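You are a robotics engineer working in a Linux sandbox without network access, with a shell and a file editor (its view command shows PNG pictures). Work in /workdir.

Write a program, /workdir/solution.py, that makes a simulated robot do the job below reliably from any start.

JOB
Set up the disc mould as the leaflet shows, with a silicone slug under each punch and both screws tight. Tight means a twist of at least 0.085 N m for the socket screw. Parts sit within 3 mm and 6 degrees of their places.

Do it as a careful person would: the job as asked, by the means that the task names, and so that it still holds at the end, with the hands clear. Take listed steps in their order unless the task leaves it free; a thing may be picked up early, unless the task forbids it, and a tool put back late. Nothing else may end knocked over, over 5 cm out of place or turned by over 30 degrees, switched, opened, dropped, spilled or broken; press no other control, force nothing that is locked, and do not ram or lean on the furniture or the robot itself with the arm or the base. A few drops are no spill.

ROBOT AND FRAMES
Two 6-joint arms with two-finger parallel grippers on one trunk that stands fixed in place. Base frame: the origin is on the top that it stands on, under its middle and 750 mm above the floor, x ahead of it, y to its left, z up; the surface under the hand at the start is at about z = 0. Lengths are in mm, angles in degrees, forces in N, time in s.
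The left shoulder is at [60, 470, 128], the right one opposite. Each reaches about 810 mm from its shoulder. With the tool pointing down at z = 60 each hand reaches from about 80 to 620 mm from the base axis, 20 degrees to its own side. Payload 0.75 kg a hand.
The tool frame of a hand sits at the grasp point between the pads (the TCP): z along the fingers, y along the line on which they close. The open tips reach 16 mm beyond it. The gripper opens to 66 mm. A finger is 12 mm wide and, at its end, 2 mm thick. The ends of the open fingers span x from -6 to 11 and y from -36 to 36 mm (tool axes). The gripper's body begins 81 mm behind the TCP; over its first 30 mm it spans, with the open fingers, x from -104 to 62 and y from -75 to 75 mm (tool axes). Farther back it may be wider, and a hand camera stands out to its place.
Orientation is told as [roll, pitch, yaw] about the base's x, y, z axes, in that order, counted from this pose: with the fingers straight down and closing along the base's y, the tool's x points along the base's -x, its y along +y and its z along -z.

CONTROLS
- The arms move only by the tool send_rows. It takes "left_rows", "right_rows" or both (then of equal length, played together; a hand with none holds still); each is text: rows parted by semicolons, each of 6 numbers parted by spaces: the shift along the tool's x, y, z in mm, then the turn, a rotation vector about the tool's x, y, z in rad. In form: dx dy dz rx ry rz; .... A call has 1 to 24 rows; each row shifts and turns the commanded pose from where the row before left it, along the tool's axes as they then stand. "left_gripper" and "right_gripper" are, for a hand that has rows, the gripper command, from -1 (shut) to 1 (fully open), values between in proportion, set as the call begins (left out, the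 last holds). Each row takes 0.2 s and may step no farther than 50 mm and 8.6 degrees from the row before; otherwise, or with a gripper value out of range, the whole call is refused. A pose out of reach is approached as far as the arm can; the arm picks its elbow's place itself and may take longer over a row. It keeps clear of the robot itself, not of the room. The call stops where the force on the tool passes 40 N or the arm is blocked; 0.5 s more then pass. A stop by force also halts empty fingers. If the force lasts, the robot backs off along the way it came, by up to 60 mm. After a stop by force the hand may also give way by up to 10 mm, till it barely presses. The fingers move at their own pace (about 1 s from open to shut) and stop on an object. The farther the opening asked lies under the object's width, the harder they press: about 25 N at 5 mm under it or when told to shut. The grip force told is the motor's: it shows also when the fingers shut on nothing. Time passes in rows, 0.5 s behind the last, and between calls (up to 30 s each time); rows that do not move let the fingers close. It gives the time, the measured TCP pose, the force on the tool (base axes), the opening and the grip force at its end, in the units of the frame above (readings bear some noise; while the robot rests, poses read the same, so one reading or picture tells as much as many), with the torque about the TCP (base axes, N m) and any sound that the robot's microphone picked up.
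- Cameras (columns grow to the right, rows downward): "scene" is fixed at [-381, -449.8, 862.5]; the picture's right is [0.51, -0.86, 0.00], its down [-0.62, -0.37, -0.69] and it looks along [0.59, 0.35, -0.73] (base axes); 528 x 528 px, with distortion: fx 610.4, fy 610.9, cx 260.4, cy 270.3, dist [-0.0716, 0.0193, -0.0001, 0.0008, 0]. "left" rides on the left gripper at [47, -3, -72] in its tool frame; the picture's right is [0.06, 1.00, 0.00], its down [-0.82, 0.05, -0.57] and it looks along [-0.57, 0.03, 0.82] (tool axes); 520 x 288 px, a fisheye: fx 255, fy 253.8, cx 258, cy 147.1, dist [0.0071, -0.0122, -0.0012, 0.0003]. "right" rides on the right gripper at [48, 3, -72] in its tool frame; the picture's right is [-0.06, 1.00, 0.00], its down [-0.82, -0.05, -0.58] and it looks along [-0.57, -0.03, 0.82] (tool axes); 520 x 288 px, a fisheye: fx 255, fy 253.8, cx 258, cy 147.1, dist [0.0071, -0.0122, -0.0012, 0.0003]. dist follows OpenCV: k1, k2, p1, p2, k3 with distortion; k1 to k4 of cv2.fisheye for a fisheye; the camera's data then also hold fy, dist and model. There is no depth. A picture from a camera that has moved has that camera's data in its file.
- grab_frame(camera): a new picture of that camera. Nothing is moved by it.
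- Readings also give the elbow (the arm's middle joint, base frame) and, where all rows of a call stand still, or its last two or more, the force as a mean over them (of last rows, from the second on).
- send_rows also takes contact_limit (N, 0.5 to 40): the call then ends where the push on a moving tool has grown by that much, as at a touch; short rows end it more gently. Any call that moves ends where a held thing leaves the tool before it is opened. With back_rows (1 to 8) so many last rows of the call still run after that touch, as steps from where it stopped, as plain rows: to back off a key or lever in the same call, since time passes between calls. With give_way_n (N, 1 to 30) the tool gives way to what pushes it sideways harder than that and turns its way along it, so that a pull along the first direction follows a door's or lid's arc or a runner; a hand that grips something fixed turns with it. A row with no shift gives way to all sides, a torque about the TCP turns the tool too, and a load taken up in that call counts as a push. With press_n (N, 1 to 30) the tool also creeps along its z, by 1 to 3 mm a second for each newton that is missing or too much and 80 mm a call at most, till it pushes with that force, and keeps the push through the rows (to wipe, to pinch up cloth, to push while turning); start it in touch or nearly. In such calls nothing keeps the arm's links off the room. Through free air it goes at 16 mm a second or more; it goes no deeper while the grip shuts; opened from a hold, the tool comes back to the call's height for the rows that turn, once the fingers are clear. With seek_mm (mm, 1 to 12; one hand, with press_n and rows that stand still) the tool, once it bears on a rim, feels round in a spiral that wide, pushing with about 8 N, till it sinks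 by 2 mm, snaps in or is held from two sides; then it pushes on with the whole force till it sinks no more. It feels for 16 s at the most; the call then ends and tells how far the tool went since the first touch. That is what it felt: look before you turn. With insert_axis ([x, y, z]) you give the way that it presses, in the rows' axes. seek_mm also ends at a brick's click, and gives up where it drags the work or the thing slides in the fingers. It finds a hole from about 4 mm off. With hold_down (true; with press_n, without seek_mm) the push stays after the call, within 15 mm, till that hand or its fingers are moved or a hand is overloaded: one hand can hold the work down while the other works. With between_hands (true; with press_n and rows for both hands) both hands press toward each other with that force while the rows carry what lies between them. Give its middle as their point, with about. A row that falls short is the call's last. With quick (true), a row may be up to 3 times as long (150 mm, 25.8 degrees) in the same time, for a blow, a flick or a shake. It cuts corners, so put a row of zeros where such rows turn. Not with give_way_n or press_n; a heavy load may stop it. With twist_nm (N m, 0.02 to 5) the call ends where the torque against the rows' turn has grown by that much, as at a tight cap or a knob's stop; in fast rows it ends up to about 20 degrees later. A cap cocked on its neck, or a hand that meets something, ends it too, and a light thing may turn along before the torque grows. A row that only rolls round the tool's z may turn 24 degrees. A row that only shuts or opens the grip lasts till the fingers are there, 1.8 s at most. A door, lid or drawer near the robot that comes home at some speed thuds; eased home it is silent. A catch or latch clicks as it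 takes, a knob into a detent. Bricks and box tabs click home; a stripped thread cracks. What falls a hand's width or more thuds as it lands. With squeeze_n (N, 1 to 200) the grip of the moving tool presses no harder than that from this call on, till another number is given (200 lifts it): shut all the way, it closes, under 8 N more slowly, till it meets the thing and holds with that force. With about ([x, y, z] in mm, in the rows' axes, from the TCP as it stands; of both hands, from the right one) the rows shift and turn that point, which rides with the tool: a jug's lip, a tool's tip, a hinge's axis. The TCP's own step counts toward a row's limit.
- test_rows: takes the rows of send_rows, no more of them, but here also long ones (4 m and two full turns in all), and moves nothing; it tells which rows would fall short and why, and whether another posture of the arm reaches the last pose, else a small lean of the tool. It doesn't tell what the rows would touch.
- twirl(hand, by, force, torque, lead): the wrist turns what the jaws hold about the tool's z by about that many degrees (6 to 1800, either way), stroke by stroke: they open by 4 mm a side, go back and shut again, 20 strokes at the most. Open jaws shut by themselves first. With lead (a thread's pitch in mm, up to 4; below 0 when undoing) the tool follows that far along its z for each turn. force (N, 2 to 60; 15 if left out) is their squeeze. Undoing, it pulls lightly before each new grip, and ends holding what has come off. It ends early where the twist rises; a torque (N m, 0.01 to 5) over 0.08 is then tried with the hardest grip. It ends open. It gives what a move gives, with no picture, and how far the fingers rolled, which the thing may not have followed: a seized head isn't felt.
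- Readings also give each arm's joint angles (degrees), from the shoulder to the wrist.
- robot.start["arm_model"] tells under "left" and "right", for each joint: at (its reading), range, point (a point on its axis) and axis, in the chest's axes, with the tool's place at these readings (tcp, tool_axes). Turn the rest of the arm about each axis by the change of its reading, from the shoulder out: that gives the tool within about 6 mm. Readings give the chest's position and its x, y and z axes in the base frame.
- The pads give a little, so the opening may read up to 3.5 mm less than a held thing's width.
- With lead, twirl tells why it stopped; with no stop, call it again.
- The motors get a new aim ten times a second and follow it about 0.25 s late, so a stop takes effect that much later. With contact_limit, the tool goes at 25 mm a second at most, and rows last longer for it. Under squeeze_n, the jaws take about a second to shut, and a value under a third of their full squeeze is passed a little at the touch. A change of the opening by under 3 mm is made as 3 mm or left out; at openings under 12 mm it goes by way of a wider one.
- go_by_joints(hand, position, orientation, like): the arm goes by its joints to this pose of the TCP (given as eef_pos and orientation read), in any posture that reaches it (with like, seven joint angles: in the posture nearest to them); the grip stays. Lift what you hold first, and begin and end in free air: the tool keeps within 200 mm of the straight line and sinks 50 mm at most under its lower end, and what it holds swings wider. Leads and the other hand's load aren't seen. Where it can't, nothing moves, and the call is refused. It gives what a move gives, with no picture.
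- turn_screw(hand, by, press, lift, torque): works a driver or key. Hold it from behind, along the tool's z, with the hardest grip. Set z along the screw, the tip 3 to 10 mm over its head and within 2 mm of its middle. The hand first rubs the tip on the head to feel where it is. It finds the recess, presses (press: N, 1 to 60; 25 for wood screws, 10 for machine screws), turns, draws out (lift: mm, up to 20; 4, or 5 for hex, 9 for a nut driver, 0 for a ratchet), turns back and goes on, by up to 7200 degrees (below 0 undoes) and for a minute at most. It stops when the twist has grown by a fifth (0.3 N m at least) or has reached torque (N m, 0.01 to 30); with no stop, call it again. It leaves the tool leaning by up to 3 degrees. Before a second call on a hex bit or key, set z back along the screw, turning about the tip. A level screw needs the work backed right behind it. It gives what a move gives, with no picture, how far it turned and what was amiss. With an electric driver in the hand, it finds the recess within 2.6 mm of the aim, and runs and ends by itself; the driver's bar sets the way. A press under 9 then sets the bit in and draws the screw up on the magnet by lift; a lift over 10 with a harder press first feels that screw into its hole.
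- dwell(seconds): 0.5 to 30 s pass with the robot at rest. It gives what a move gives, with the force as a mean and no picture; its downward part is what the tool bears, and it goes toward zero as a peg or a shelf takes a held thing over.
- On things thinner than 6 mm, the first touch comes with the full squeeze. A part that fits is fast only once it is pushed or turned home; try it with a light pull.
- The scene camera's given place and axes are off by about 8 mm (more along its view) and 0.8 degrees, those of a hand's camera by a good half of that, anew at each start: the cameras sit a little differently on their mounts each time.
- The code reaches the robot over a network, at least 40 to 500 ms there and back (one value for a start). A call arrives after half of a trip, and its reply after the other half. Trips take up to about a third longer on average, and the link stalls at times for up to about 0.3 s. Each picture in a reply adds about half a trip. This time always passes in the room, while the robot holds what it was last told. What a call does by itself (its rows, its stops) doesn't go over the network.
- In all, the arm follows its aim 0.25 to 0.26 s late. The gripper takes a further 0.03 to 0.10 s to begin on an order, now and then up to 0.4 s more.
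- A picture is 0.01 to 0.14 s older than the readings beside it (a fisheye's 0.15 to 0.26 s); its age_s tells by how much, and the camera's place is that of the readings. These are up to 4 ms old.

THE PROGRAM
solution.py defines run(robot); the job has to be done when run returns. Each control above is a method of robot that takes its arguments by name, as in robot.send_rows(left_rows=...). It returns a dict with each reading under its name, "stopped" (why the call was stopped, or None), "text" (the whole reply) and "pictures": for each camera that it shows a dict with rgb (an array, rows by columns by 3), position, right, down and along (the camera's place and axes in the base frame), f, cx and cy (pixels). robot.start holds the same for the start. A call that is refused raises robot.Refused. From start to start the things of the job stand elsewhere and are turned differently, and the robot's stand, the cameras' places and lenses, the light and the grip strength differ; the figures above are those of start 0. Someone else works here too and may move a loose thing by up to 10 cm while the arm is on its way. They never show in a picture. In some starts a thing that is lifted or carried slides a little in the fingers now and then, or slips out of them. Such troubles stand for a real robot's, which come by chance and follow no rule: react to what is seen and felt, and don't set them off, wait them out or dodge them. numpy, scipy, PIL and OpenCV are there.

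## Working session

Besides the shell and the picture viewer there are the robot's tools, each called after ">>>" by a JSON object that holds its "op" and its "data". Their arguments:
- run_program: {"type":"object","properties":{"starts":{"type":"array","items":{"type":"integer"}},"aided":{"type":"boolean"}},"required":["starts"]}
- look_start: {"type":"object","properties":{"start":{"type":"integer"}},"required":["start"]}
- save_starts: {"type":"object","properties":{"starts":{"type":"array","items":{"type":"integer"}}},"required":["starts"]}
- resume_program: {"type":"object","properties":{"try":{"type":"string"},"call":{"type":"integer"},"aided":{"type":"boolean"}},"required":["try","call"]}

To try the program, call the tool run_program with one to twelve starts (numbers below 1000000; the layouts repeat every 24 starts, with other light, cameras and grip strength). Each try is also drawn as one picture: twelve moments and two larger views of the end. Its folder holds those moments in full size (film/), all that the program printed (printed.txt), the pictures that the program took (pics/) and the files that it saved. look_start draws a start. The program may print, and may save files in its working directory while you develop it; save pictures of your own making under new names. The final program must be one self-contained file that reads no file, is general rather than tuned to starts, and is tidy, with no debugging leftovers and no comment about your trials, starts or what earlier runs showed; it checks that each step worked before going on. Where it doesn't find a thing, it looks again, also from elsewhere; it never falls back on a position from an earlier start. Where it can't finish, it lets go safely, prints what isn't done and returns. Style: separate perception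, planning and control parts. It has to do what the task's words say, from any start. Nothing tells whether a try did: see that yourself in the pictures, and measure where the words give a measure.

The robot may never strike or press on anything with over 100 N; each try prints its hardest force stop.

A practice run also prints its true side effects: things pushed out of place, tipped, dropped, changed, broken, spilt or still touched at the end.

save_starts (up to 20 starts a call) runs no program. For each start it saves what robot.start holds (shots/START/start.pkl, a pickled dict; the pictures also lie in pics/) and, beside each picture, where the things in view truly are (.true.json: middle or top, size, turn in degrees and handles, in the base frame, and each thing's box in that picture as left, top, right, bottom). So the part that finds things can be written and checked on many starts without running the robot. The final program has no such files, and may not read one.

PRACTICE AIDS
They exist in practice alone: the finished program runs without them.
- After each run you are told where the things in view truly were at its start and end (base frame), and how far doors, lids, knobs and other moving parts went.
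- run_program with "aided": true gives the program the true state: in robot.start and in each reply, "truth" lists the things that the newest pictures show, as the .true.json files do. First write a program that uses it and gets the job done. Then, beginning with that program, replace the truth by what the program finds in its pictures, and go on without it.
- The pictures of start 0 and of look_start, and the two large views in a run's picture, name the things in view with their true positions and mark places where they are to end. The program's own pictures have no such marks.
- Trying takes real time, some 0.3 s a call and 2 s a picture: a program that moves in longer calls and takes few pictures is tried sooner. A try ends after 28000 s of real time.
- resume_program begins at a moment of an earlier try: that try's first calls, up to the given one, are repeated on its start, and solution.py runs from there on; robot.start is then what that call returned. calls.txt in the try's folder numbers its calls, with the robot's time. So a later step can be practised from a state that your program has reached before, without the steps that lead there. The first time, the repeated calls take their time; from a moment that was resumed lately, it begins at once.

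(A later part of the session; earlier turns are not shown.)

```bash
cd /workdir && cat src/00_head.py src/10_shapes.py src/20_picture.py
```

```text
"""Sets up the disc mould: inserts, retainer plate, screws, slugs, punches, pillars, press plate, thermometer.

Parts of the file:
  shapes      what the parts and the robot measure
  perception  shapes fitted to the pictures of the hand cameras, and the arms calibrated from them
  planning    kinematics, clearances, choice of grasps and paths
  control     moves, grips and insertions
  job         the leaflet's steps, each one checked

Lengths are in mm. Poses are 4 x 4 matrices; a_b is the pose of frame b in frame a.
"""
import itertools
from dataclasses import dataclass, field

import cv2
import numpy as np
from numpy.linalg import inv, norm
from scipy.spatial.transform import Rotation

UP = np.array([0.0, 0.0, 1.0])
TOOL_DOWN = np.diag([-1.0, 1.0, -1.0])


class Trouble(Exception):
    """A step did not work."""


def pose(position=(0, 0, 0), rotation=None):
    matrix = np.eye(4)
    matrix[:3, 3] = position
    if rotation is not None:
        matrix[:3, :3] = rotation
    return matrix


def turn(rotvec):
    return cv2.Rodrigues(np.array(rotvec, float))[0]


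def rotvec_of(rotation):
    return Rotation.from_matrix(rotation).as_rotvec()


def flat_pose(x, y, yaw=0.0, z=0.0):
    """An upright pose; yaw in degrees."""
    return pose((x, y, z), turn(UP * np.radians(yaw)))


def yaw_of(matrix):
    return np.degrees(np.arctan2(matrix[1, 0], matrix[0, 0]))


def tilt_of(matrix):
    return np.degrees(np.arccos(np.clip(matrix[2, 2], -1, 1)))


def wrap(degrees, period=360.0):
    return (degrees + period / 2) % period - period / 2


def step_pose(step):
    """The pose of a shift and a rotation vector."""
    return pose(step[:3], turn(step[3:6]))


def step_of(matrix):
    return np.r_[matrix[:3, 3], rotvec_of(matrix[:3, :3])]


def pose_gap(a, b):
    """Shift and turn, in their parent's axes, that take pose b to pose a."""
    return np.r_[a[:3, 3] - b[:3, 3], rotvec_of(a[:3, :3] @ b[:3, :3].T)]


def shifted(matrix, shift):
    return pose(shift) @ matrix


def carry(matrix, points):
    return np.asarray(points, float) @ matrix[:3, :3].T + matrix[:3, 3]


# ======================================================================================================
# Shapes
# ======================================================================================================

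def ring(x, y, z, radius, count):
    """Points and tangents of a level circle."""
    angle = (np.arange(count) + 0.5) * 2 * np.pi / count
    cos, sin, one = np.cos(angle), np.sin(angle), np.ones(count)
    return np.c_[x + radius * cos, y + radius * sin, z * one], np.c_[-sin, cos, 0 * one]


def line(start, end, count):
    """Points and tangents of a straight edge."""
    start, span = np.array(start, float), np.subtract(end, start, dtype=float)
    share = (np.arange(count) + 0.5) / count
    return start + share[:, None] * span, np.tile(span / norm(span), (count, 1))


def join(curves):
    return np.vstack([c[0] for c in curves]), np.vstack([c[1] for c in curves])


def sight_span(start, end, low, high):
    """The shares of sight lines, from start to end, between which one coordinate lies within low..high."""
    run = np.where(np.abs(end - start) < 1e-9, 1e-9, end - start)
    a, b = (low - start) / run, (high - start) / run
    return np.minimum(a, b), np.maximum(a, b)


@dataclass(frozen=True)
class Round:
    """A turned part, standing on z = 0: cylinders (radius, from z, to z), and the radius of a bore in its top."""
    name: str
    colour: str
    steps: tuple
    bore: float = 0.0

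    @property
    def height(self):
        return self.steps[-1][2]

    @property
    def radius(self):
        return max(step[0] for step in self.steps)

    def top_edges(self):
        radii = [r for r in (self.steps[-1][0], self.bore) if r]
        return join([ring(0, 0, self.height, r, 24) for r in radii])

    def edges(self, eye):
        """The edges that an eye at this place of the part's frame can see."""
        curves = [ring(0, 0, self.height, self.bore, 36)] if self.bore else []
        bearing, distance = np.arctan2(eye[1], eye[0]), norm(eye[:2])
        for radius, low, high in self.steps:
            count = int(np.clip(4 * radius, 20, 48))
            curves += [ring(0, 0, low, radius, count), ring(0, 0, high, radius, count)]
            if distance > 1.3 * radius:
                for angle in bearing + np.arccos(radius / distance) * np.array([-1, 1]):
                    x, y = radius * np.cos(angle), radius * np.sin(angle)
                    curves.append(line((x, y, low), (x, y, high), int(np.clip((high - low) / 2.5, 2, 30))))
        points, tangents = join(curves)
        seen = ~self.hides(points, eye, -0.05)
        return points[seen], tangents[seen]

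    def hides(self, points, eye, swell):
        hidden = np.zeros(len(points), bool)
        run = (eye - points)[:, :2]
        nearest = -(points[:, :2] * run).sum(1) / ((run ** 2).sum(1) + 1e-9)
        for radius, low, high in self.steps:
            first, last = sight_span(points[:, 2], eye[2], low - swell, high + swell)
            first, last = np.maximum(first, 0), np.minimum(last, 1)
            share = np.clip(nearest, first, np.maximum(first, last))
            hidden |= (first < last) & (norm(points[:, :2] + share[:, None] * run, axis=1) < radius + swell)
        return hidden

    def face(self):
        """Points of the top face."""
        outer = self.steps[-1][0]
        radii = [(outer + self.bore) / 2] if self.bore else [0.3 * outer, 0.65 * outer]
        return join([ring(0, 0, self.height, r, 16) for r in radii])[0]

    def surround(self, margin):
        """Points of the ground around it."""
        return ring(0, 0, 0, self.radius + margin, 24)[0]

    def skin(self):
        """Points all over it."""
        return np.vstack([ring(0, 0, z, r, 8)[0] for r, low, high in self.steps
                          for z in np.linspace(low, high, int((high - low) / 15) + 2)])

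    def distance(self, points):
        out = norm(points[:, :2], axis=1)
        return np.min([np.hypot(np.maximum(out - r, 0), np.maximum(np.maximum(low - points[:, 2], points[:, 2] - high), 0))
                       for r, low, high in self.steps], axis=0)


@dataclass(frozen=True)
class Block:
    """A flat part, lying on z = 0 about its middle, with holes (x, y, radius) in its top."""
    name: str
    colour: str
    length: float
    width: float
    height: float
    holes: tuple = ()

    def corners(self, z, margin=0.0):
        x, y = self.length / 2 + margin, self.width / 2 + margin
        return np.array([(x, y, z), (-x, y, z), (-x, -y, z), (x, -y, z)])

    def rim(self, z, spacing, margin=0.0):
        corners = self.corners(z, margin)
        return [line(a, b, int(norm(b - a) / spacing) + 1) for a, b in zip(corners, np.roll(corners, -1, 0))]

    def top_edges(self):
        return join(self.rim(self.height, 8) + [ring(x, y, self.height, r, 16) for x, y, r in self.holes if r > 5])

    def edges(self, eye):
        return join(self.rim(self.height, 3.5)
                    + [ring(x, y, self.height, r, int(np.clip(3.5 * r, 12, 40))) for x, y, r in self.holes])

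    def hides(self, points, eye, swell):
        half = np.array([self.length, self.width, self.height]) / 2
        middle = UP * half
        first, last = sight_span(points, eye, middle - half - swell, middle + half + swell)
        return np.maximum(first.max(1), 0) < np.minimum(last.min(1), 1)

    def face(self):
        x, y = np.meshgrid(np.linspace(-0.46, 0.46, 13) * self.length, np.linspace(-0.38, 0.38, 4) * self.width)
        points = np.c_[x.ravel(), y.ravel(), np.full(x.size, self.height)]
        for x, y, radius in self.holes:
            points = points[norm(points[:, :2] - (x, y), axis=1) > radius + 2]
        return points

    def surround(self, margin):
        return join(self.rim(0, 15, margin))[0]

    def skin(self):
        return join(self.rim(0, 20) + self.rim(self.height, 20) + [(self.corners(0), self.corners(0))])[0]

    def distance(self, points):
        half = np.array([self.length, self.width, self.height]) / 2
        return norm(np.maximum(np.abs(points - UP * half) - half, 0), axis=1)


@dataclass(frozen=True)
class Stack:
    """Things that are put together and seen as one."""
    members: tuple

    def edges(self, eye):
        curves = []
        for member in self.members:
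            points, tangents = member.shape.edges(carry(inv(member.pose), eye))
            points, tangents = carry(member.pose, points), tangents @ member.pose[:3, :3].T
            seen = ~hidden_by([other for other in self.members if other is not member], points, eye)
            curves.append((points[seen], tangents[seen]))
        return join(curves)


def hidden_by(things, points, eye):
    hidden = np.zeros(len(points), bool)
    for thing in things:
        own = inv(thing.pose)
        hidden |= thing.shape.hides(carry(own, points), carry(own, eye), 0.7)
    return hidden


def holes(places, radius, shift=0.0):
    return tuple((x + shift, y, radius) for x, y in places)


# Places in the bolster's frame; its x runs toward the thermometer's end.
POCKETS = ((-48.0, 0.0), (-12.0, 0.0), (24.0, 0.0))
SCREW_HOLES = ((-80.0, -13.0), (56.0, 13.0))
PILLAR_HOLES = ((-80.0, 13.0), (56.0, -13.0))
THERMOMETER_HOLE = (88.0, 0.0)
PLATE_MIDDLE = (-12.0, 0.0)

BOLSTER = Block("bolster", "steel", 200.0, 66.0, 28.0, holes(POCKETS, 15.2) + holes(PILLAR_HOLES, 6.1)
                + holes(SCREW_HOLES, 2.6) + holes([THERMOMETER_HOLE], 3.0))
RETAINER = Block("retainer plate", "red", 160.0, 50.0, 12.0, holes(POCKETS, 12.9, 12) + holes(PILLAR_HOLES, 6.6, 12)
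                 + holes(SCREW_HOLES, 3.4, 12))
PRESS_PLATE = Block("press plate", "blue", 160.0, 50.0, 12.0, holes(PILLAR_HOLES, 6.8, 12))
RACK = Block("rack", "beige", 240.0, 40.0, 26.0)
INSERT = Round("insert", "steel", ((14.9, 0.0, 17.0), (12.45, 17.0, 39.6)), bore=9.0)
SLUG = Round("slug", "white", ((8.5, 0.0, 10.0),))
PUNCH = Round("punch", "brass", ((8.4, 0.0, 16.3), (12.25, 16.3, 26.7)))
SCREW = Round("screw", "black", ((2.5, 0.0, 19.5), (4.75, 19.5, 26.0)))
PILLAR = Round("pillar", "steel", ((6.0, 0.0, 79.0),))
THERMOMETER = Round("thermometer", "white", ((2.9, 0.0, 34.7), (15.0, 34.7, 46.5)))
KEY_STAND = Block("key's stand", "beige", 60.0, 45.0, 18.0)
KEY_ROOM = Block("hex key", "black", 130.0, 50.0, 23.0)
RACK_SLOTS = ((SCREW, -99.5, 13.0), (SCREW, -57.5, 13.0), (PILLAR, -10.0, 4.0), (PILLAR, 40.0, 4.0),
              (THERMOMETER, 98.0, 4.0))
LEAFLET_WIDTH, LEAFLET_HEIGHT, LEAFLET_LEAN = 400.0, 300.0, 22.0

# The point of the tool, between the fingertips, at which parts are gripped.
PINCH = np.array([3.0, 0.0, 15.5])


class Fingers:
    """The fingers in the tool's frame. Their y is counted outward from the half opening."""

    TIP_NEAR = np.array([8.47, 0.22, 16.7])
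    TIP_FAR = np.array([-1.52, -0.09, 15.76])
    ROOT_FAR = np.array([-21.83, 5.59, -40.0])
    BACK_NEAR = np.array([17.15, 22.87, -30.0])

    def __init__(self, opening):
        self.opening = opening

    def both(self, points):
        return [np.multiply(points, (1, side, 1)) + (0, side * self.opening / 2, 0) for side in (-1, 1)]

    def edges(self, eye):
        curves = []
        for near, far, root, back in self.both([self.TIP_NEAR, self.TIP_FAR, self.ROOT_FAR, self.BACK_NEAR]):
            curves += [line(0.85 * near + 0.15 * far, 0.15 * near + 0.85 * far, 8), line(far, root, 30),
                       line(near, 0.4 * near + 0.6 * back, 24)]
        return join(curves)

    def outlines(self):
        """For each finger, its outline from the back over the tip to the root."""
        near, far, root, back = self.TIP_NEAR, self.TIP_FAR, self.ROOT_FAR, self.BACK_NEAR
        return self.both([back, (back + near) / 2, near, far, (far + root) / 2, root, 1.3 * root - 0.3 * far])


@dataclass(eq=False)
class Thing:
    """A shape at a pose."""
    shape: object
    pose: np.ndarray

    @property
    def place(self):
        return self.pose[:3, 3]

    def seen_from(self, frame):
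        return Thing(self.shape, inv(frame) @ self.pose)


# ======================================================================================================
# Perception: pictures, and shapes fitted to their edges
# ======================================================================================================

class Picture:
    """A picture of a hand camera, with the arm's joints and the fingers' opening at that moment."""

    def __init__(self, data, side, joints, opening):
        self.side, self.joints, self.opening = side, joints, opening
        self.focal = np.array([data["f"], data["fy"]])
        self.centre = np.array([data["cx"], data["cy"]])
        self.distortion = np.asarray(data["dist"], float)
        self.rgb = cv2.GaussianBlur(np.asarray(data["rgb"], np.float32), (0, 0), 0.7)
        rows, columns = self.rgb.shape[:2]
        self.clear = np.zeros((rows, columns), np.uint8)
        cv2.circle(self.clear, (columns // 2, rows // 2), columns // 2 - 4, 1, -1)
        self.clear[:3] = self.clear[-3:] = 0

    def bend(self, angle):
        k, square = self.distortion, angle ** 2
        return 1 + square * (k[0] + square * (k[1] + square * (k[2] + square * k[3])))

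    def project(self, points):
        out = np.hypot(points[..., 0], points[..., 1]) + 1e-9
        angle = np.minimum(np.arctan2(out, points[..., 2]), 1.6)
        return self.centre + self.focal * points[..., :2] * (angle * self.bend(angle) / out)[..., None]

    def rays(self, pixels):
        flat = (pixels - self.centre) / self.focal
        bent = norm(flat, axis=-1, keepdims=True) + 1e-9
        angle = bent
        for _ in range(5):
            angle = bent / self.bend(angle)
        return np.concatenate([flat / bent * np.sin(angle), np.cos(angle)], axis=-1)

    def mask_fingers(self, tool_camera):
        covered = np.zeros_like(self.clear)
        rows, columns = covered.shape
        for outline, edge in zip(Fingers(self.opening).outlines(), (-40, columns + 40)):
            pixels = self.project(carry(inv(tool_camera), outline))
            knuckle = pixels[0, 1] - 14
            pixels = np.r_[pixels, [(edge, rows + 100), (edge, knuckle), (pixels[0, 0], knuckle)]]
            cv2.fillPoly(covered, [np.round(pixels).astype(np.int32)], 1)
        self.clear[cv2.dilate(covered, np.ones((5, 5))) > 0] = 0

    def shows(self, pixels):
        column, row = np.round(pixels[..., 0]).astype(int), np.round(pixels[..., 1]).astype(int)
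        rows, columns = self.clear.shape
        return self.clear[np.clip(row, 0, rows - 1), np.clip(column, 0, columns - 1)] > 0

    def sample(self, pixels, image=None):
        """Values at pixels, which come as rows of points."""
        pixels = np.asarray(pixels, np.float32)
        return cv2.remap(self.rgb if image is None else image, pixels[..., 0], pixels[..., 1], cv2.INTER_CUBIC,
                         borderMode=cv2.BORDER_REPLICATE)

    def edges_across(self, pixels, normals, reach, keep=3):
        """Offsets along the normals, and strengths (0 to 1), of the strongest edges near each pixel."""
        offsets = np.arange(-np.ceil(reach) - 1, np.ceil(reach) + 1.01, 0.5)
        tangents = normals[:, ::-1] * (1, -1)
        profile = np.mean([self.sample((pixels + side * tangents)[:, None] + offsets[:, None] * normals[:, None])
                           for side in (-1, 0, 1)], axis=0)
        slope = norm(profile[:, 2:] - profile[:, :-2], axis=2)
        before, here, after = slope[:, :-2], slope[:, 1:-1], slope[:, 2:]
        peaks = np.where((here > before) & (here >= after), here, 0)
        within = np.clip(0.5 * (before - after) / np.minimum(before - 2 * here + after, -1e-6), -0.5, 0.5)
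        best = np.argsort(-peaks, axis=1)[:, :keep]
        strength = np.take_along_axis(peaks, best, 1) ** 2
        return offsets[2:-2][best] + 0.5 * np.take_along_axis(within, best, 1), strength / (strength + 7.0 ** 2)


@dataclass
class Fit:
    """A part's pose in the camera's frame. The information is that of a small step in the part's own frame."""
    pose: np.ndarray
    score: float = 0.0
    seen: float = 0.0
    information: np.ndarray = field(default_factory=lambda: np.zeros((6, 6)))


def spread(shift, degrees):
    """The covariance of a small step, from standard deviations."""
    return np.diag(np.r_[np.broadcast_to(shift, 3), np.radians(np.broadcast_to(degrees, 3))] ** 2)


def adjoint(a_b):
    """Maps a small step in frame b to the same motion as a step in frame a."""
    rotation = a_b[:3, :3]
    return np.block([[rotation, np.cross(a_b[:3, 3], rotation.T).T], [np.zeros((3, 3)), rotation]])


def spread_in(a_b, covariance):
    """A covariance given in frame b, seen in frame a."""
    return adjoint(a_b) @ covariance @ adjoint(a_b).T


def visible_edges(picture, shape, camera_part, blockers):
    """The shape's edge points that the picture shows, their pixels and normals, and their share of all its edges."""
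    part_camera = inv(camera_part)
    points, tangents = shape.edges(part_camera[:3, 3])
    in_camera = carry(camera_part, points)
    pixels = picture.project(in_camera)
    seen = picture.shows(pixels) & ~hidden_by(blockers, in_camera, np.zeros(3))
    along = picture.project(carry(camera_part, points[seen] + 0.1 * tangents[seen])) - pixels[seen]
    normals = along[:, ::-1] * (1, -1) / (norm(along, axis=1, keepdims=True) + 1e-12)
    return points[seen], pixels[seen], normals, seen.mean()


COARSE = (7.0, 5.0, 3.5, 2.2, 1.4, 1.0, 0.8)
FINE = (3.0, 2.0, 1.3, 0.9, 0.8)


def fit_shape(picture, shape, guess, covariance, widths=FINE, blockers=(), start=None):
    """Moves a shape from its guessed pose until its edges lie on the picture's, searching ever more narrowly.

    The covariance tells how far the guess may be off. Blockers are things in the camera's frame that hide edges.
    """
    current, prior = guess if start is None else start, inv(covariance)
    nudges = np.array([0.01] * 3 + [1e-4] * 3)
    for width in widths:
        points, pixels, normals, seen = visible_edges(picture, shape, current, blockers)
        if len(points) < 10:
            return Fit(current)
        offsets, strength = picture.edges_across(pixels, normals, max(3.0, 2 * width))

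        def slide(at):
            return ((picture.project(carry(at, points)) - pixels) * normals).sum(1)

        slopes = np.stack([slide(current @ step_pose(step)) for step in np.diag(nudges)], 1) / nudges
        for _ in range(3):
            misses = offsets - slide(current)[:, None]
            weights = strength * np.exp(-0.5 * (misses / width) ** 2)
            weights /= (weights.sum(1, keepdims=True) + 0.15) * (1.5 * width) ** 2
            information = slopes.T @ (slopes * weights.sum(1)[:, None])
            pull = slopes.T @ (weights * misses).sum(1) - prior @ step_of(inv(guess) @ current)
            current = current @ step_pose(np.linalg.solve(information + prior, pull))
    return Fit(current, (strength * np.exp(-0.5 * misses ** 2)).max(1).mean(), seen, information)


def fit_around(picture, shape, guess, covariance, offsets, widths=FINE, blockers=()):
    """The best fit among those that start from these offsets of the guess, given in the part's frame."""
    fits = [fit_shape(picture, shape, guess, covariance, widths, blockers, guess @ offset) for offset in offsets]
    return max(fits, key=lambda fit: fit.score * min(fit.seen, 0.5))


def star(radius, count=6):
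    """No shift, and shifts of this length in all level directions."""
    return [pose()] + [pose(shift) for shift in ring(0, 0, 0, radius, count)[0]]
```

```bash
cd /workdir && cat src/22_calib.py src/24_find.py src/26_bench.py
```

```text
# ======================================================================================================
# Perception: where the hands truly are
# ======================================================================================================

MOUNT_SPREAD = ((2.6, 2.6, 5.5), 0.45)
READING_SPREAD = spread(0.35, 0.12)


def fit_mount(pictures, tool_camera):
    """The camera's true pose on the gripper and its covariance, from the fingers in its pictures."""
    covariance = spread(*MOUNT_SPREAD)
    guess = inv(tool_camera)
    fits = [fit_around(picture, Fingers(picture.opening), guess, covariance, star(3.5), COARSE) for picture in pictures]
    best = max(fits, key=lambda fit: fit.score)
    if best.score < 0.5:
        raise Trouble("the hand camera does not show the fingers")
    fits = [fit_shape(picture, Fingers(picture.opening), guess, covariance, start=best.pose) for picture in pictures]
    fits = [fit for fit in fits if fit.score > 0.85 * best.score]
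    step = np.mean([step_of(inv(best.pose) @ fit.pose) for fit in fits], axis=0)
    return inv(best.pose @ step_pose(step)), inv(inv(covariance) + 2 * best.information)


@dataclass
class Sighting:
    """A flat part on the bench, as one picture shows it."""
    side: str
    joints: np.ndarray
    fit: Fit
    landmark: Thing


class Calibration:
    """Turns joint readings into true poses. It learns the arms' errors from flat parts seen from several places.

    Per arm it estimates six joint offsets, the sag of shoulder and elbow, and a small step of the camera's mount.
    """

    SIZE = 14

    def __init__(self, arms):
        self.arms = arms
        self.errors = {side: np.zeros(self.SIZE) for side in arms}
        self.mounts, self.priors = {}, {}
        self.sightings = []

    def set_mount(self, side, tool_camera, covariance):
        self.mounts[side] = tool_camera
        prior = np.diag(np.r_[1.2, 0.8, 0.8, 3.0, 1.5, 2.0, 0.5, 0.5, np.ones(6)] ** 2)
        prior[8:, 8:] = covariance
        self.priors[side] = inv(prior)

    def mount(self, side):
        return step_pose(self.errors[side][8:]) @ self.mounts[side]

    def error_map(self, side, joints):
        """The joints' errors per unit of the first eight estimated values."""
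        _, points, _ = self.arms[side].chain(joints)
        levers = [norm((points[4] - points[k])[:2]) / 300 - typical for k, typical in ((1, 1.3), (2, 0.9))]
        return np.c_[np.eye(6), np.eye(6)[:, 1:3] * levers]

    def offset(self, side, joints):
        return self.error_map(side, joints) @ self.errors[side][:8]

    def tool(self, side, joints):
        """The true pose of the tool at these joint readings."""
        return self.arms[side].tool(joints + self.offset(side, joints))

    def camera(self, picture):
        return self.tool(picture.side, picture.joints) @ self.mount(picture.side)

    def joints(self, side, tool):
        """The joint readings at which the tool truly has this pose."""
        true = self.arms[side].joints(tool)
        return true - self.offset(side, true - self.offset(side, true))

    def add(self, picture, fit, landmark):
        self.sightings.append(Sighting(picture.side, picture.joints, fit, landmark))
        for _ in range(2):
            self.improve()

    def improve(self):
        """One Gauss-Newton step on the arms' errors and the landmarks' places."""
        landmarks = list({id(s.landmark): s.landmark for s in self.sightings}.values())
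        first = {side: k * self.SIZE for k, side in enumerate(self.arms)}
        base = self.SIZE * len(self.arms)
        size = base + 3 * len(landmarks)
        normal, pull = 1e-6 * np.eye(size), np.zeros(size)
        for side, prior in self.priors.items():
            own = slice(first[side], first[side] + self.SIZE)
            normal[own, own] += prior
            pull[own] -= prior @ self.errors[side]
        for sighting in self.sightings:
            side, error_map = sighting.side, self.error_map(sighting.side, sighting.joints)
            true = sighting.joints + error_map @ self.errors[side][:8]
            tool_part = self.mount(side) @ sighting.fit.pose
            seen = self.arms[side].tool(true) @ tool_part
            miss = step_of(inv(sighting.landmark.pose) @ seen)
            slopes = np.zeros((6, size))
            by_joints = np.kron(np.eye(2), seen[:3, :3].T) @ self.arms[side].jacobian(true, seen[:3, 3])
            slopes[:, first[side]:first[side] + self.SIZE] = np.c_[by_joints @ error_map, adjoint(inv(tool_part))]
            at = base + 3 * landmarks.index(sighting.landmark)
            slopes[(0, 1, 5), (at, at + 1, at + 2)] = -1
            weight = inv(inv(sighting.fit.information + inv(spread(50, 20))) + spread_in(inv(tool_part), READING_SPREAD))
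            weight /= 1 + miss @ weight @ miss / 60 * (len(self.sightings) > 6)
            normal += slopes.T @ weight @ slopes
            pull -= slopes.T @ weight @ miss
        step = np.linalg.solve(normal, pull)
        for side in self.arms:
            self.errors[side] += step[first[side]:first[side] + self.SIZE]
        for landmark, (x, y, yaw) in zip(landmarks, step[base:].reshape(-1, 3)):
            landmark.pose = landmark.pose @ flat_pose(x, y, np.degrees(yaw))


# ======================================================================================================
# Perception: finding things anywhere in a picture
# ======================================================================================================

BENCH_LOW, BENCH_HIGH = np.array([-130.0, -560.0]), np.array([520.0, 560.0])


def tints(rgb):
    """Red against green, blue against green (both logarithmic), and green."""
    logs = np.log(np.maximum(rgb, 0) + 8)
    return logs[..., 0] - logs[..., 1], logs[..., 2] - logs[..., 1], rgb[..., 1]


def has_colour(rgb, colour):
    red, blue, green = tints(rgb)
    neutral = (np.abs(red) < 0.13) & (np.abs(blue) < 0.16)
    return {"mat": (red < -0.09) & (blue < 0.1),
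            "steel": neutral & (green > 45),
            "white": neutral & (green > 115),
            "red": red > 0.3,
            "blue": (red < -0.25) & (blue > 0.08),
            "brass": (red > -0.06) & ((blue < -0.25) | (green > 235)),
            "beige": (red > -0.06) & (red < 0.3) & (blue < 0.0) & (green > 70),
            "black": (np.abs(red) < 0.25) & (np.abs(blue) < 0.3)}[colour]


class Overhead:
    """A picture redrawn as a map of one level over the bench. Rows run along x and columns along y."""

    def __init__(self, picture, camera, level, cell):
        reach = 1.7 * (camera[2, 3] - level)
        low, high = np.maximum(camera[:2, 3] - reach, BENCH_LOW), np.minimum(camera[:2, 3] + reach, BENCH_HIGH)
        x, y = np.meshgrid(*[np.arange(a, max(b, a + 20), cell) for a, b in zip(low, high)], indexing="ij")
        self.cell, self.points = cell, np.dstack([x, y, np.full(x.shape, level)])
        pixels = picture.project(carry(inv(camera), self.points))
        self.rgb = picture.sample(pixels)
        self.valid = picture.shows(pixels) & (norm(self.points[..., :2] - camera[:2, 3], axis=2) < reach)

    def edge_field(self, blur):
        """Edges as vectors of doubled angle and of length up to one, so that light and dark may be either way."""
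        along_x, along_y = (cv2.Sobel(self.rgb, -1, *order, scale=0.125) for order in ((0, 1), (1, 0)))
        xx, xy, yy = ((a * b).sum(2) for a, b in ((along_x, along_x), (along_x, along_y), (along_y, along_y)))
        weight = cv2.erode(self.valid.astype(np.float32), np.ones((3, 3))) / (xx + yy + 6.0 ** 2)
        return [cv2.GaussianBlur(part * weight, (0, 0), blur) for part in (xx - yy, 2 * xy)]

    def matches(self, shape, count, blur=0.7):
        """The upright poses at which the edges of the shape's top match best."""
        field_parts, valid = self.edge_field(blur), self.valid.astype(np.float32)
        points, tangents = shape.top_edges()
        half = int(norm(points[:, :2], axis=1).max() / self.cell) + 2
        best, best_yaw = np.zeros(valid.shape, np.float32), np.zeros(valid.shape)
        for yaw in np.arange(0.0, 360.0 if shape is BOLSTER else 180.0, 4.0) if isinstance(shape, Block) else [0.0]:
            cells = np.round(carry(flat_pose(0, 0, yaw), points)[:, :2] / self.cell).astype(int) + half
            doubled = 2 * (np.arctan2(tangents[:, 1], tangents[:, 0]) + np.radians(yaw + 90))
            sums = []
            for image, weights in zip([*field_parts, valid], (np.cos(doubled), np.sin(doubled), 1.0)):
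                kernel = np.zeros((2 * half + 1, 2 * half + 1), np.float32)
                np.add.at(kernel, tuple(cells.T), weights)
                sums.append(cv2.filter2D(image, -1, kernel / len(points), borderType=cv2.BORDER_CONSTANT))
            score = (sums[0] + sums[1]) / np.maximum(sums[2], 0.7)
            best, best_yaw = np.maximum(best, score), np.where(score > best, yaw, best_yaw)
        peaks = np.argwhere((best > 0.22) & (best == cv2.dilate(best, np.ones((7, 7)))))
        peaks = sorted(map(tuple, peaks), key=lambda peak: -best[peak])[:count]
        return [flat_pose(*self.points[peak][:2], best_yaw[peak], self.points[peak][2] - shape.height) for peak in peaks]


def colour_share(picture, points, colour, blockers=()):
    """The share of these points, given in the camera's frame, that show a colour; None if too few are in sight."""
    pixels = picture.project(points)
    seen = picture.shows(pixels) & ~hidden_by(blockers, points, np.zeros(3))
    return has_colour(picture.sample(pixels[seen][None]), colour).mean() if seen.sum() > 5 else None


def looks_like(picture, shape, camera_part, blockers):
    """Whether the top has the shape's colour, with the mat around it."""
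    own = colour_share(picture, carry(camera_part, shape.face()), shape.colour, blockers)
    around = colour_share(picture, carry(camera_part, shape.surround(9)), "mat", [*blockers, Thing(shape, camera_part)])
    return own is not None and own > 0.55 and (around is None or around > 0.45)


def find_loose(picture, camera, shape, others, rough=False):
    """Fits of all things of one shape that stand on the mat, the best first. Rough is for an uncalibrated arm."""
    flat = isinstance(shape, Block)
    cell = 2.5 if flat else float(np.clip((camera[2, 3] - shape.height) / 220, 0.7, 1.3))
    blockers, found = [other.seen_from(camera) for other in others], []
    for guess in Overhead(picture, camera, shape.height, cell).matches(shape, 5 if flat else 14):
        taken = others + [Thing(shape, camera @ fit.pose) for fit in found]
        if any(thing.shape.distance(carry(inv(thing.pose), guess[None, :3, 3] + 5 * UP))[0] < 7 for thing in taken):
            continue
        guess = inv(camera) @ guess
        if not looks_like(picture, shape, guess, blockers):
            continue
        covariance = spread_in(inv(guess), spread(9, 3)) if rough else spread((3, 3, 1.5), (0.4, 0.4, 3))
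        starts = [pose(), flat_pose(0, 0, 180)] if shape is BOLSTER else [pose()]
        fit = max((fit_around(picture, shape, guess @ start, covariance, star(4, 4) if rough else [pose()],
                              COARSE if flat else FINE, blockers) for start in starts), key=lambda fit: fit.score)
        if fit.score > (0.72 if flat else 0.58) and fit.seen > 0.5 and looks_like(picture, shape, fit.pose, blockers):
            found.append(fit)
    return sorted(found, key=lambda fit: -fit.score)


def paper_rim(picture, camera, others):
    """Points of the bench at which, going ahead, the mat gives way to paper."""
    view = Overhead(picture, camera, 0.0, 3.0)
    paper, mat = (has_colour(view.rgb, colour) & view.valid for colour in ("white", "mat"))
    paper |= has_colour(view.rgb, "beige") & (view.rgb[..., 1] > 170) & view.valid
    rim = np.roll(paper, -1, 0) & paper & ~np.roll(paper, 1, 0) & (np.roll(mat, 2, 0) | np.roll(mat, 4, 0))
    points = view.points[rim & (view.points[..., 0] > 180)]
    for thing in others:
        own = inv(thing.pose)
        points = points[~thing.shape.hides(carry(own, points), carry(own, camera[:3, 3]), 9.0)]
    return points


def fit_leaflet(rim):
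    """The leaflet on its stand, which leans back from the longest straight part of the rim; None if there is none."""
    best = (25, None, None)
    for yaw in np.arange(-50.0, 50.0, 1.5):
        points = carry(flat_pose(0, 0, -yaw), rim)
        counts = np.convolve(np.bincount(np.clip(points[:, 0] / 3, 0, 400).astype(int), minlength=4), np.ones(4), "same")
        if counts.max() > best[0]:
            best = (counts.max(), yaw, points[np.abs(points[:, 0] - 3 * counts.argmax()) < 8])
    _, yaw, points = best
    if yaw is None:
        return None
    first, last = np.percentile(points[:, 1], (1, 99))
    width = max(last - first, 2 * LEAFLET_WIDTH - (last - first)) + 30
    foot = flat_pose(0, 0, yaw) @ pose((np.median(points[:, 0]), (first + last) / 2, 0))
    return Thing(Block("leaflet", "white", 80.0, width, LEAFLET_HEIGHT),
                 foot @ pose(rotation=turn((0, np.radians(LEAFLET_LEAN), 0))) @ pose((40, 0, 0)))


# ======================================================================================================
# Perception: what lies where
# ======================================================================================================

LOADED_RACK = Stack((Thing(RACK, pose()), *(Thing(shape, pose((x, 0, z))) for shape, x, z in RACK_SLOTS)))
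HELD_SPREAD = spread((0.8, 0.3, 0.7), (0.8, 1.5, 1))
SLID_SPREAD = spread((3.0, 0.5, 4.0), (2, 8, 3))
SLIDES = [step_pose((x, 0, z, 0, np.radians(pivot), 0)) for x in (-3, 0, 3) for z in (-4, 0, 4) for pivot in (-10, 0, 10)]


@dataclass(eq=False)
class Held(Thing):
    """A thing in the tool's frame. Fits start from its anchor, so that their errors do not add up."""
    anchor: np.ndarray


def upright(matrix, level=None):
    return flat_pose(*matrix[:2, 3], yaw_of(matrix), matrix[2, 3] if level is None else level)


def within(picture, camera, thing):
    """The share of a thing's top that lies in the picture, and not too far off."""
    points = carry(inv(camera) @ thing.pose, thing.shape.face())
    return np.mean(picture.shows(picture.project(points)) & (norm(points, axis=1) < 420))


class Bench:
    """The things on the bench, as the pictures have shown them."""

    def __init__(self, calibration):
        self.calibration = calibration
        self.mould = self.rack = self.leaflet = self.key = None
        self.members = [Thing(BOLSTER, pose())]
        self.racked = list(LOADED_RACK.members)
        self.loose = []

    def things(self, without=None):
        """Everything that is known, in the base frame."""
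        groups = [(self.mould, self.members), (self.rack, self.racked)]
        joined = [Thing(m.shape, holder.pose @ m.pose) for holder, members in groups if holder
                  for m in members if m is not without]
        return joined + [thing for thing in (*self.loose, self.leaflet) if thing and thing is not without]

    def blockers(self, camera, without=None):
        return [thing.seen_from(camera) for thing in (*self.things(without), *MAST)]

    def pose_of(self, part):
        return self.rack.pose @ part.pose if part in self.racked else part.pose

    def spares(self, shape):
        return [part for part in self.loose + (self.racked if self.rack else []) if part.shape is shape]

    def forget(self, part):
        (self.racked if part in self.racked else self.loose).remove(part)

    def fits_of(self, thing, pictures, shape=None):
        """For each picture that should show a thing, its fit there."""
        pairs = []
        for picture in pictures:
            camera = self.calibration.camera(picture)
            if within(picture, camera, thing) > 0.4:
                blockers = self.blockers(camera, thing) if shape is None else []
                fit = fit_around(picture, shape or thing.shape, inv(camera) @ thing.pose, spread((4, 4, 2), (0.6, 0.6, 2)),
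                                 star(4, 3), COARSE[1:], blockers)
                if not looks_like(picture, thing.shape, fit.pose, blockers):
                    fit.score = min(fit.score, 0.3)
                pairs += [(picture, fit)] * bool(fit.seen > 0.3)
        return pairs

    def candidates(self, shape, pictures):
        """Things of one shape that are not known yet, those that most pictures agree on first."""
        found = []
        for picture in pictures:
            camera = self.calibration.camera(picture)
            for fit in find_loose(picture, camera, shape, [*self.things(), *MAST]):
                found += [Thing(shape, upright(camera @ fit.pose @ flat_pose(0, 0, half), 0.0))
                          for half in ((0, 180) if shape is RACK else (0,))]
        distinct = [a for k, a in enumerate(found) if not any(norm(pose_gap(a.pose, b.pose) * (1, 1, 1, 9, 9, 9)) < 5 for b in found[:k])]
        whole = Stack(tuple(self.racked)) if shape is RACK else None
        support = {thing: sum(fit.seen ** 2 * (fit.score - 0.5) for _, fit in self.fits_of(thing, pictures, whole))
                   for thing in distinct}
        ranked = []
        for thing in sorted(distinct, key=lambda thing: -support[thing]):
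            if support[thing] > 0.04 and all(norm(thing.place - other.place) > 18 for other in ranked):
                ranked.append(thing)
        note('cands', shape.name, [(t.place[:2].round().tolist(), round(float(support[t]), 2)) for t in ranked])  #DEV
        return ranked

    def learn_from(self, thing, pictures, shape=None):
        """Calibrates the arms on a flat thing."""
        for picture, fit in self.fits_of(thing, pictures, shape):
            if fit.score > (0.6 if shape else 0.75) and fit.seen > 0.45:
                self.calibration.add(picture, fit, thing)

    def find_mould(self, pictures):
        """Finds the bolster with arms that are not calibrated yet, and takes a first calibration from it."""
        sightings = [(picture, fit) for picture in pictures
                     for fit in find_loose(picture, self.calibration.camera(picture), BOLSTER, list(MAST), rough=True)]
        sightings.sort(key=lambda pair: -pair[1].seen * (pair[1].score - 0.65))
        chosen = {}
        for picture, fit in sightings:
            seen = upright(self.calibration.camera(picture) @ fit.pose, 0.0)
            note('bolster', picture.side, '%.2f %.2f' % (fit.score, fit.seen), seen[:2, 3], round(yaw_of(seen)))  #DEV
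            self.mould = self.mould or Thing(BOLSTER, seen)
            if abs(wrap(yaw_of(seen) - yaw_of(self.mould.pose))) < 15 and norm(seen[:3, 3] - self.mould.place) < 70:
                chosen.setdefault(picture.side, (picture, fit))
        if len(chosen) < len(self.calibration.arms):
            self.mould = None
            return False
        for picture, fit in chosen.values():
            self.calibration.add(picture, fit, self.mould)
        return True

    def find_mould_again(self, pictures):
        """Finds the mould, with all that is in it, by its uppermost plate."""
        plate = [member for member in self.members if isinstance(member.shape, Block)][-1]
        whole, best = Stack(tuple(self.members)), (0.08, None)
        for picture in pictures:
            camera = self.calibration.camera(picture)
            for guess in Overhead(picture, camera, plate.place[2] + plate.shape.height, 2.5).matches(plate.shape, 2):
                for half in (0, 180):
                    fit = fit_around(picture, whole, inv(camera) @ guess @ flat_pose(0, 0, half) @ inv(plate.pose),
                                     spread((4, 4, 2), (0.6, 0.6, 3)), [pose()], COARSE[1:])
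                    best = max(best, (fit.seen * (fit.score - 0.6), camera @ fit.pose), key=lambda option: option[0])
        if best[1] is not None:
            self.mould = Thing(BOLSTER, upright(best[1], 0.0))
        return best[1] is not None

    def find_leaflet(self, pictures):
        self.leaflet = None
        self.leaflet = fit_leaflet(np.vstack([paper_rim(p, self.calibration.camera(p), self.things()) for p in pictures]))

    def find_rack(self, pictures):
        self.rack = None
        self.rack = next(iter(self.candidates(RACK, pictures)), None)

    def find_key(self, pictures):
        for stand in self.candidates(KEY_STAND, pictures)[:1]:
            self.key = Thing(KEY_ROOM, stand.pose)

    def find_parts(self, shape, count, pictures):
        """Drops the loose things of a shape that the pictures show to be gone, and makes up their number."""
        for thing in [thing for thing in self.loose if thing.shape is shape]:
            fits = self.fits_of(thing, pictures)
            if fits and max(fit.score for _, fit in fits) < 0.5:
                self.loose.remove(thing)
        missing = count - len(self.spares(shape))
        if missing > 0:
            self.loose += self.candidates(shape, pictures)[:missing]

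    def see_group(self, picture, holder, members, blockers=(), reach=0.0):
        """The pose at which a picture shows the mould or the rack; None if it is not within reach of its place."""
        camera = self.calibration.camera(picture)
        guess = inv(camera) @ holder.pose
        covariance = spread((1 + reach / 2, 1 + reach / 2, 1), (0.3, 0.3, 0.3 + reach / 4))
        fit = fit_around(picture, Stack(tuple(members)), guess, covariance, star(reach) if reach else [pose()],
                         COARSE if reach else FINE, blockers)
        note('  group %s %.2f %.2f' % (holder.shape.name, fit.score, fit.seen), step_of(inv(guess) @ fit.pose) * DEG)  #DEV
        return camera @ fit.pose if fit.score > 0.55 and fit.seen > 0.12 else None

    def see_mould(self, picture, blockers=()):
        """The mould's pose as a picture shows it. Its known place follows if it has been pushed."""
        seen = self.see_group(picture, self.mould, self.members, blockers)
        if seen is None:
            seen = self.see_group(picture, self.mould, self.members, blockers, reach=7.0)
        if seen is not None and norm(pose_gap(seen, self.mould.pose) * (1, 1, 0, 0, 0, 80)) > 2.5:
            self.mould.pose = upright(seen, 0.0)
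        return seen

    def see_member(self, picture, mould, member, blockers=(), rise=0.2):
        """The fit, in the mould's frame, of a part that is in it. It may stand higher by about rise."""
        camera_mould = inv(self.calibration.camera(picture)) @ mould
        others = [*blockers, *(Thing(m.shape, camera_mould @ m.pose) for m in self.members if m is not member)]
        fit = fit_around(picture, member.shape, camera_mould @ member.pose, spread((0.5, 0.5, rise), (rise / 4, rise / 4, 0.5)),
                         [pose(UP * z) for z in np.arange(0, 3 * rise, 3)], FINE[1:], others)
        fit.pose = inv(camera_mould) @ fit.pose
        return fit

    def see_spare(self, picture, part, reach):
        """Where a picture shows a part that is still to be set in; None if it is not within reach of its place."""
        camera = self.calibration.camera(picture)
        if part in self.racked and reach > 3:
            seen = self.see_group(picture, self.rack, self.racked, reach=reach)
            if seen is not None:
                self.rack.pose, reach = upright(seen), 2.0
        blockers = self.blockers(camera, part)
        fit = fit_around(picture, part.shape, inv(camera) @ self.pose_of(part), spread((reach, reach, 1), (0.3, 0.3, 3)),
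                         star(reach), COARSE if reach > 3 else FINE, blockers)
        note('  spare %s %.2f %.2f' % (part.shape.name, fit.score, fit.seen), (camera @ fit.pose)[:3, 3] - self.pose_of(part)[:3, 3])  #DEV
        share = colour_share(picture, carry(fit.pose, part.shape.face()), part.shape.colour, blockers)
        if fit.score < (0.4 if part in self.racked else 0.5) or share is None or share < 0.4:
            return None
        seen = upright(camera @ fit.pose)
        if part in self.loose:
            part.pose = seen
        return seen

    def see_held(self, picture, held):
        """Updates a held part's pose in the tool's frame. Returns the fit's score."""
        mount = self.calibration.mount(picture.side)
        guess, pinch = inv(mount) @ held.anchor, inv(held.anchor) @ pose(PINCH)
        fit = fit_shape(picture, held.shape, guess, spread_in(pinch, HELD_SPREAD), FINE[1:])
        slid = fit_around(picture, held.shape, guess, spread_in(pinch, SLID_SPREAD),
                          [pinch @ slide @ inv(pinch) for slide in SLIDES])
        note('  held %.2f %.2f' % (fit.score, fit.seen), step_of(inv(pinch) @ inv(guess) @ fit.pose @ pinch) * DEG, 'slid %.2f' % slid.score, step_of(inv(pinch) @ inv(guess) @ slid.pose @ pinch) * DEG, picture.opening)  #DEV
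        if slid.score > fit.score + 0.18:
            fit, held.anchor = slid, mount @ slid.pose
        held.pose = mount @ fit.pose
        return fit.score
```

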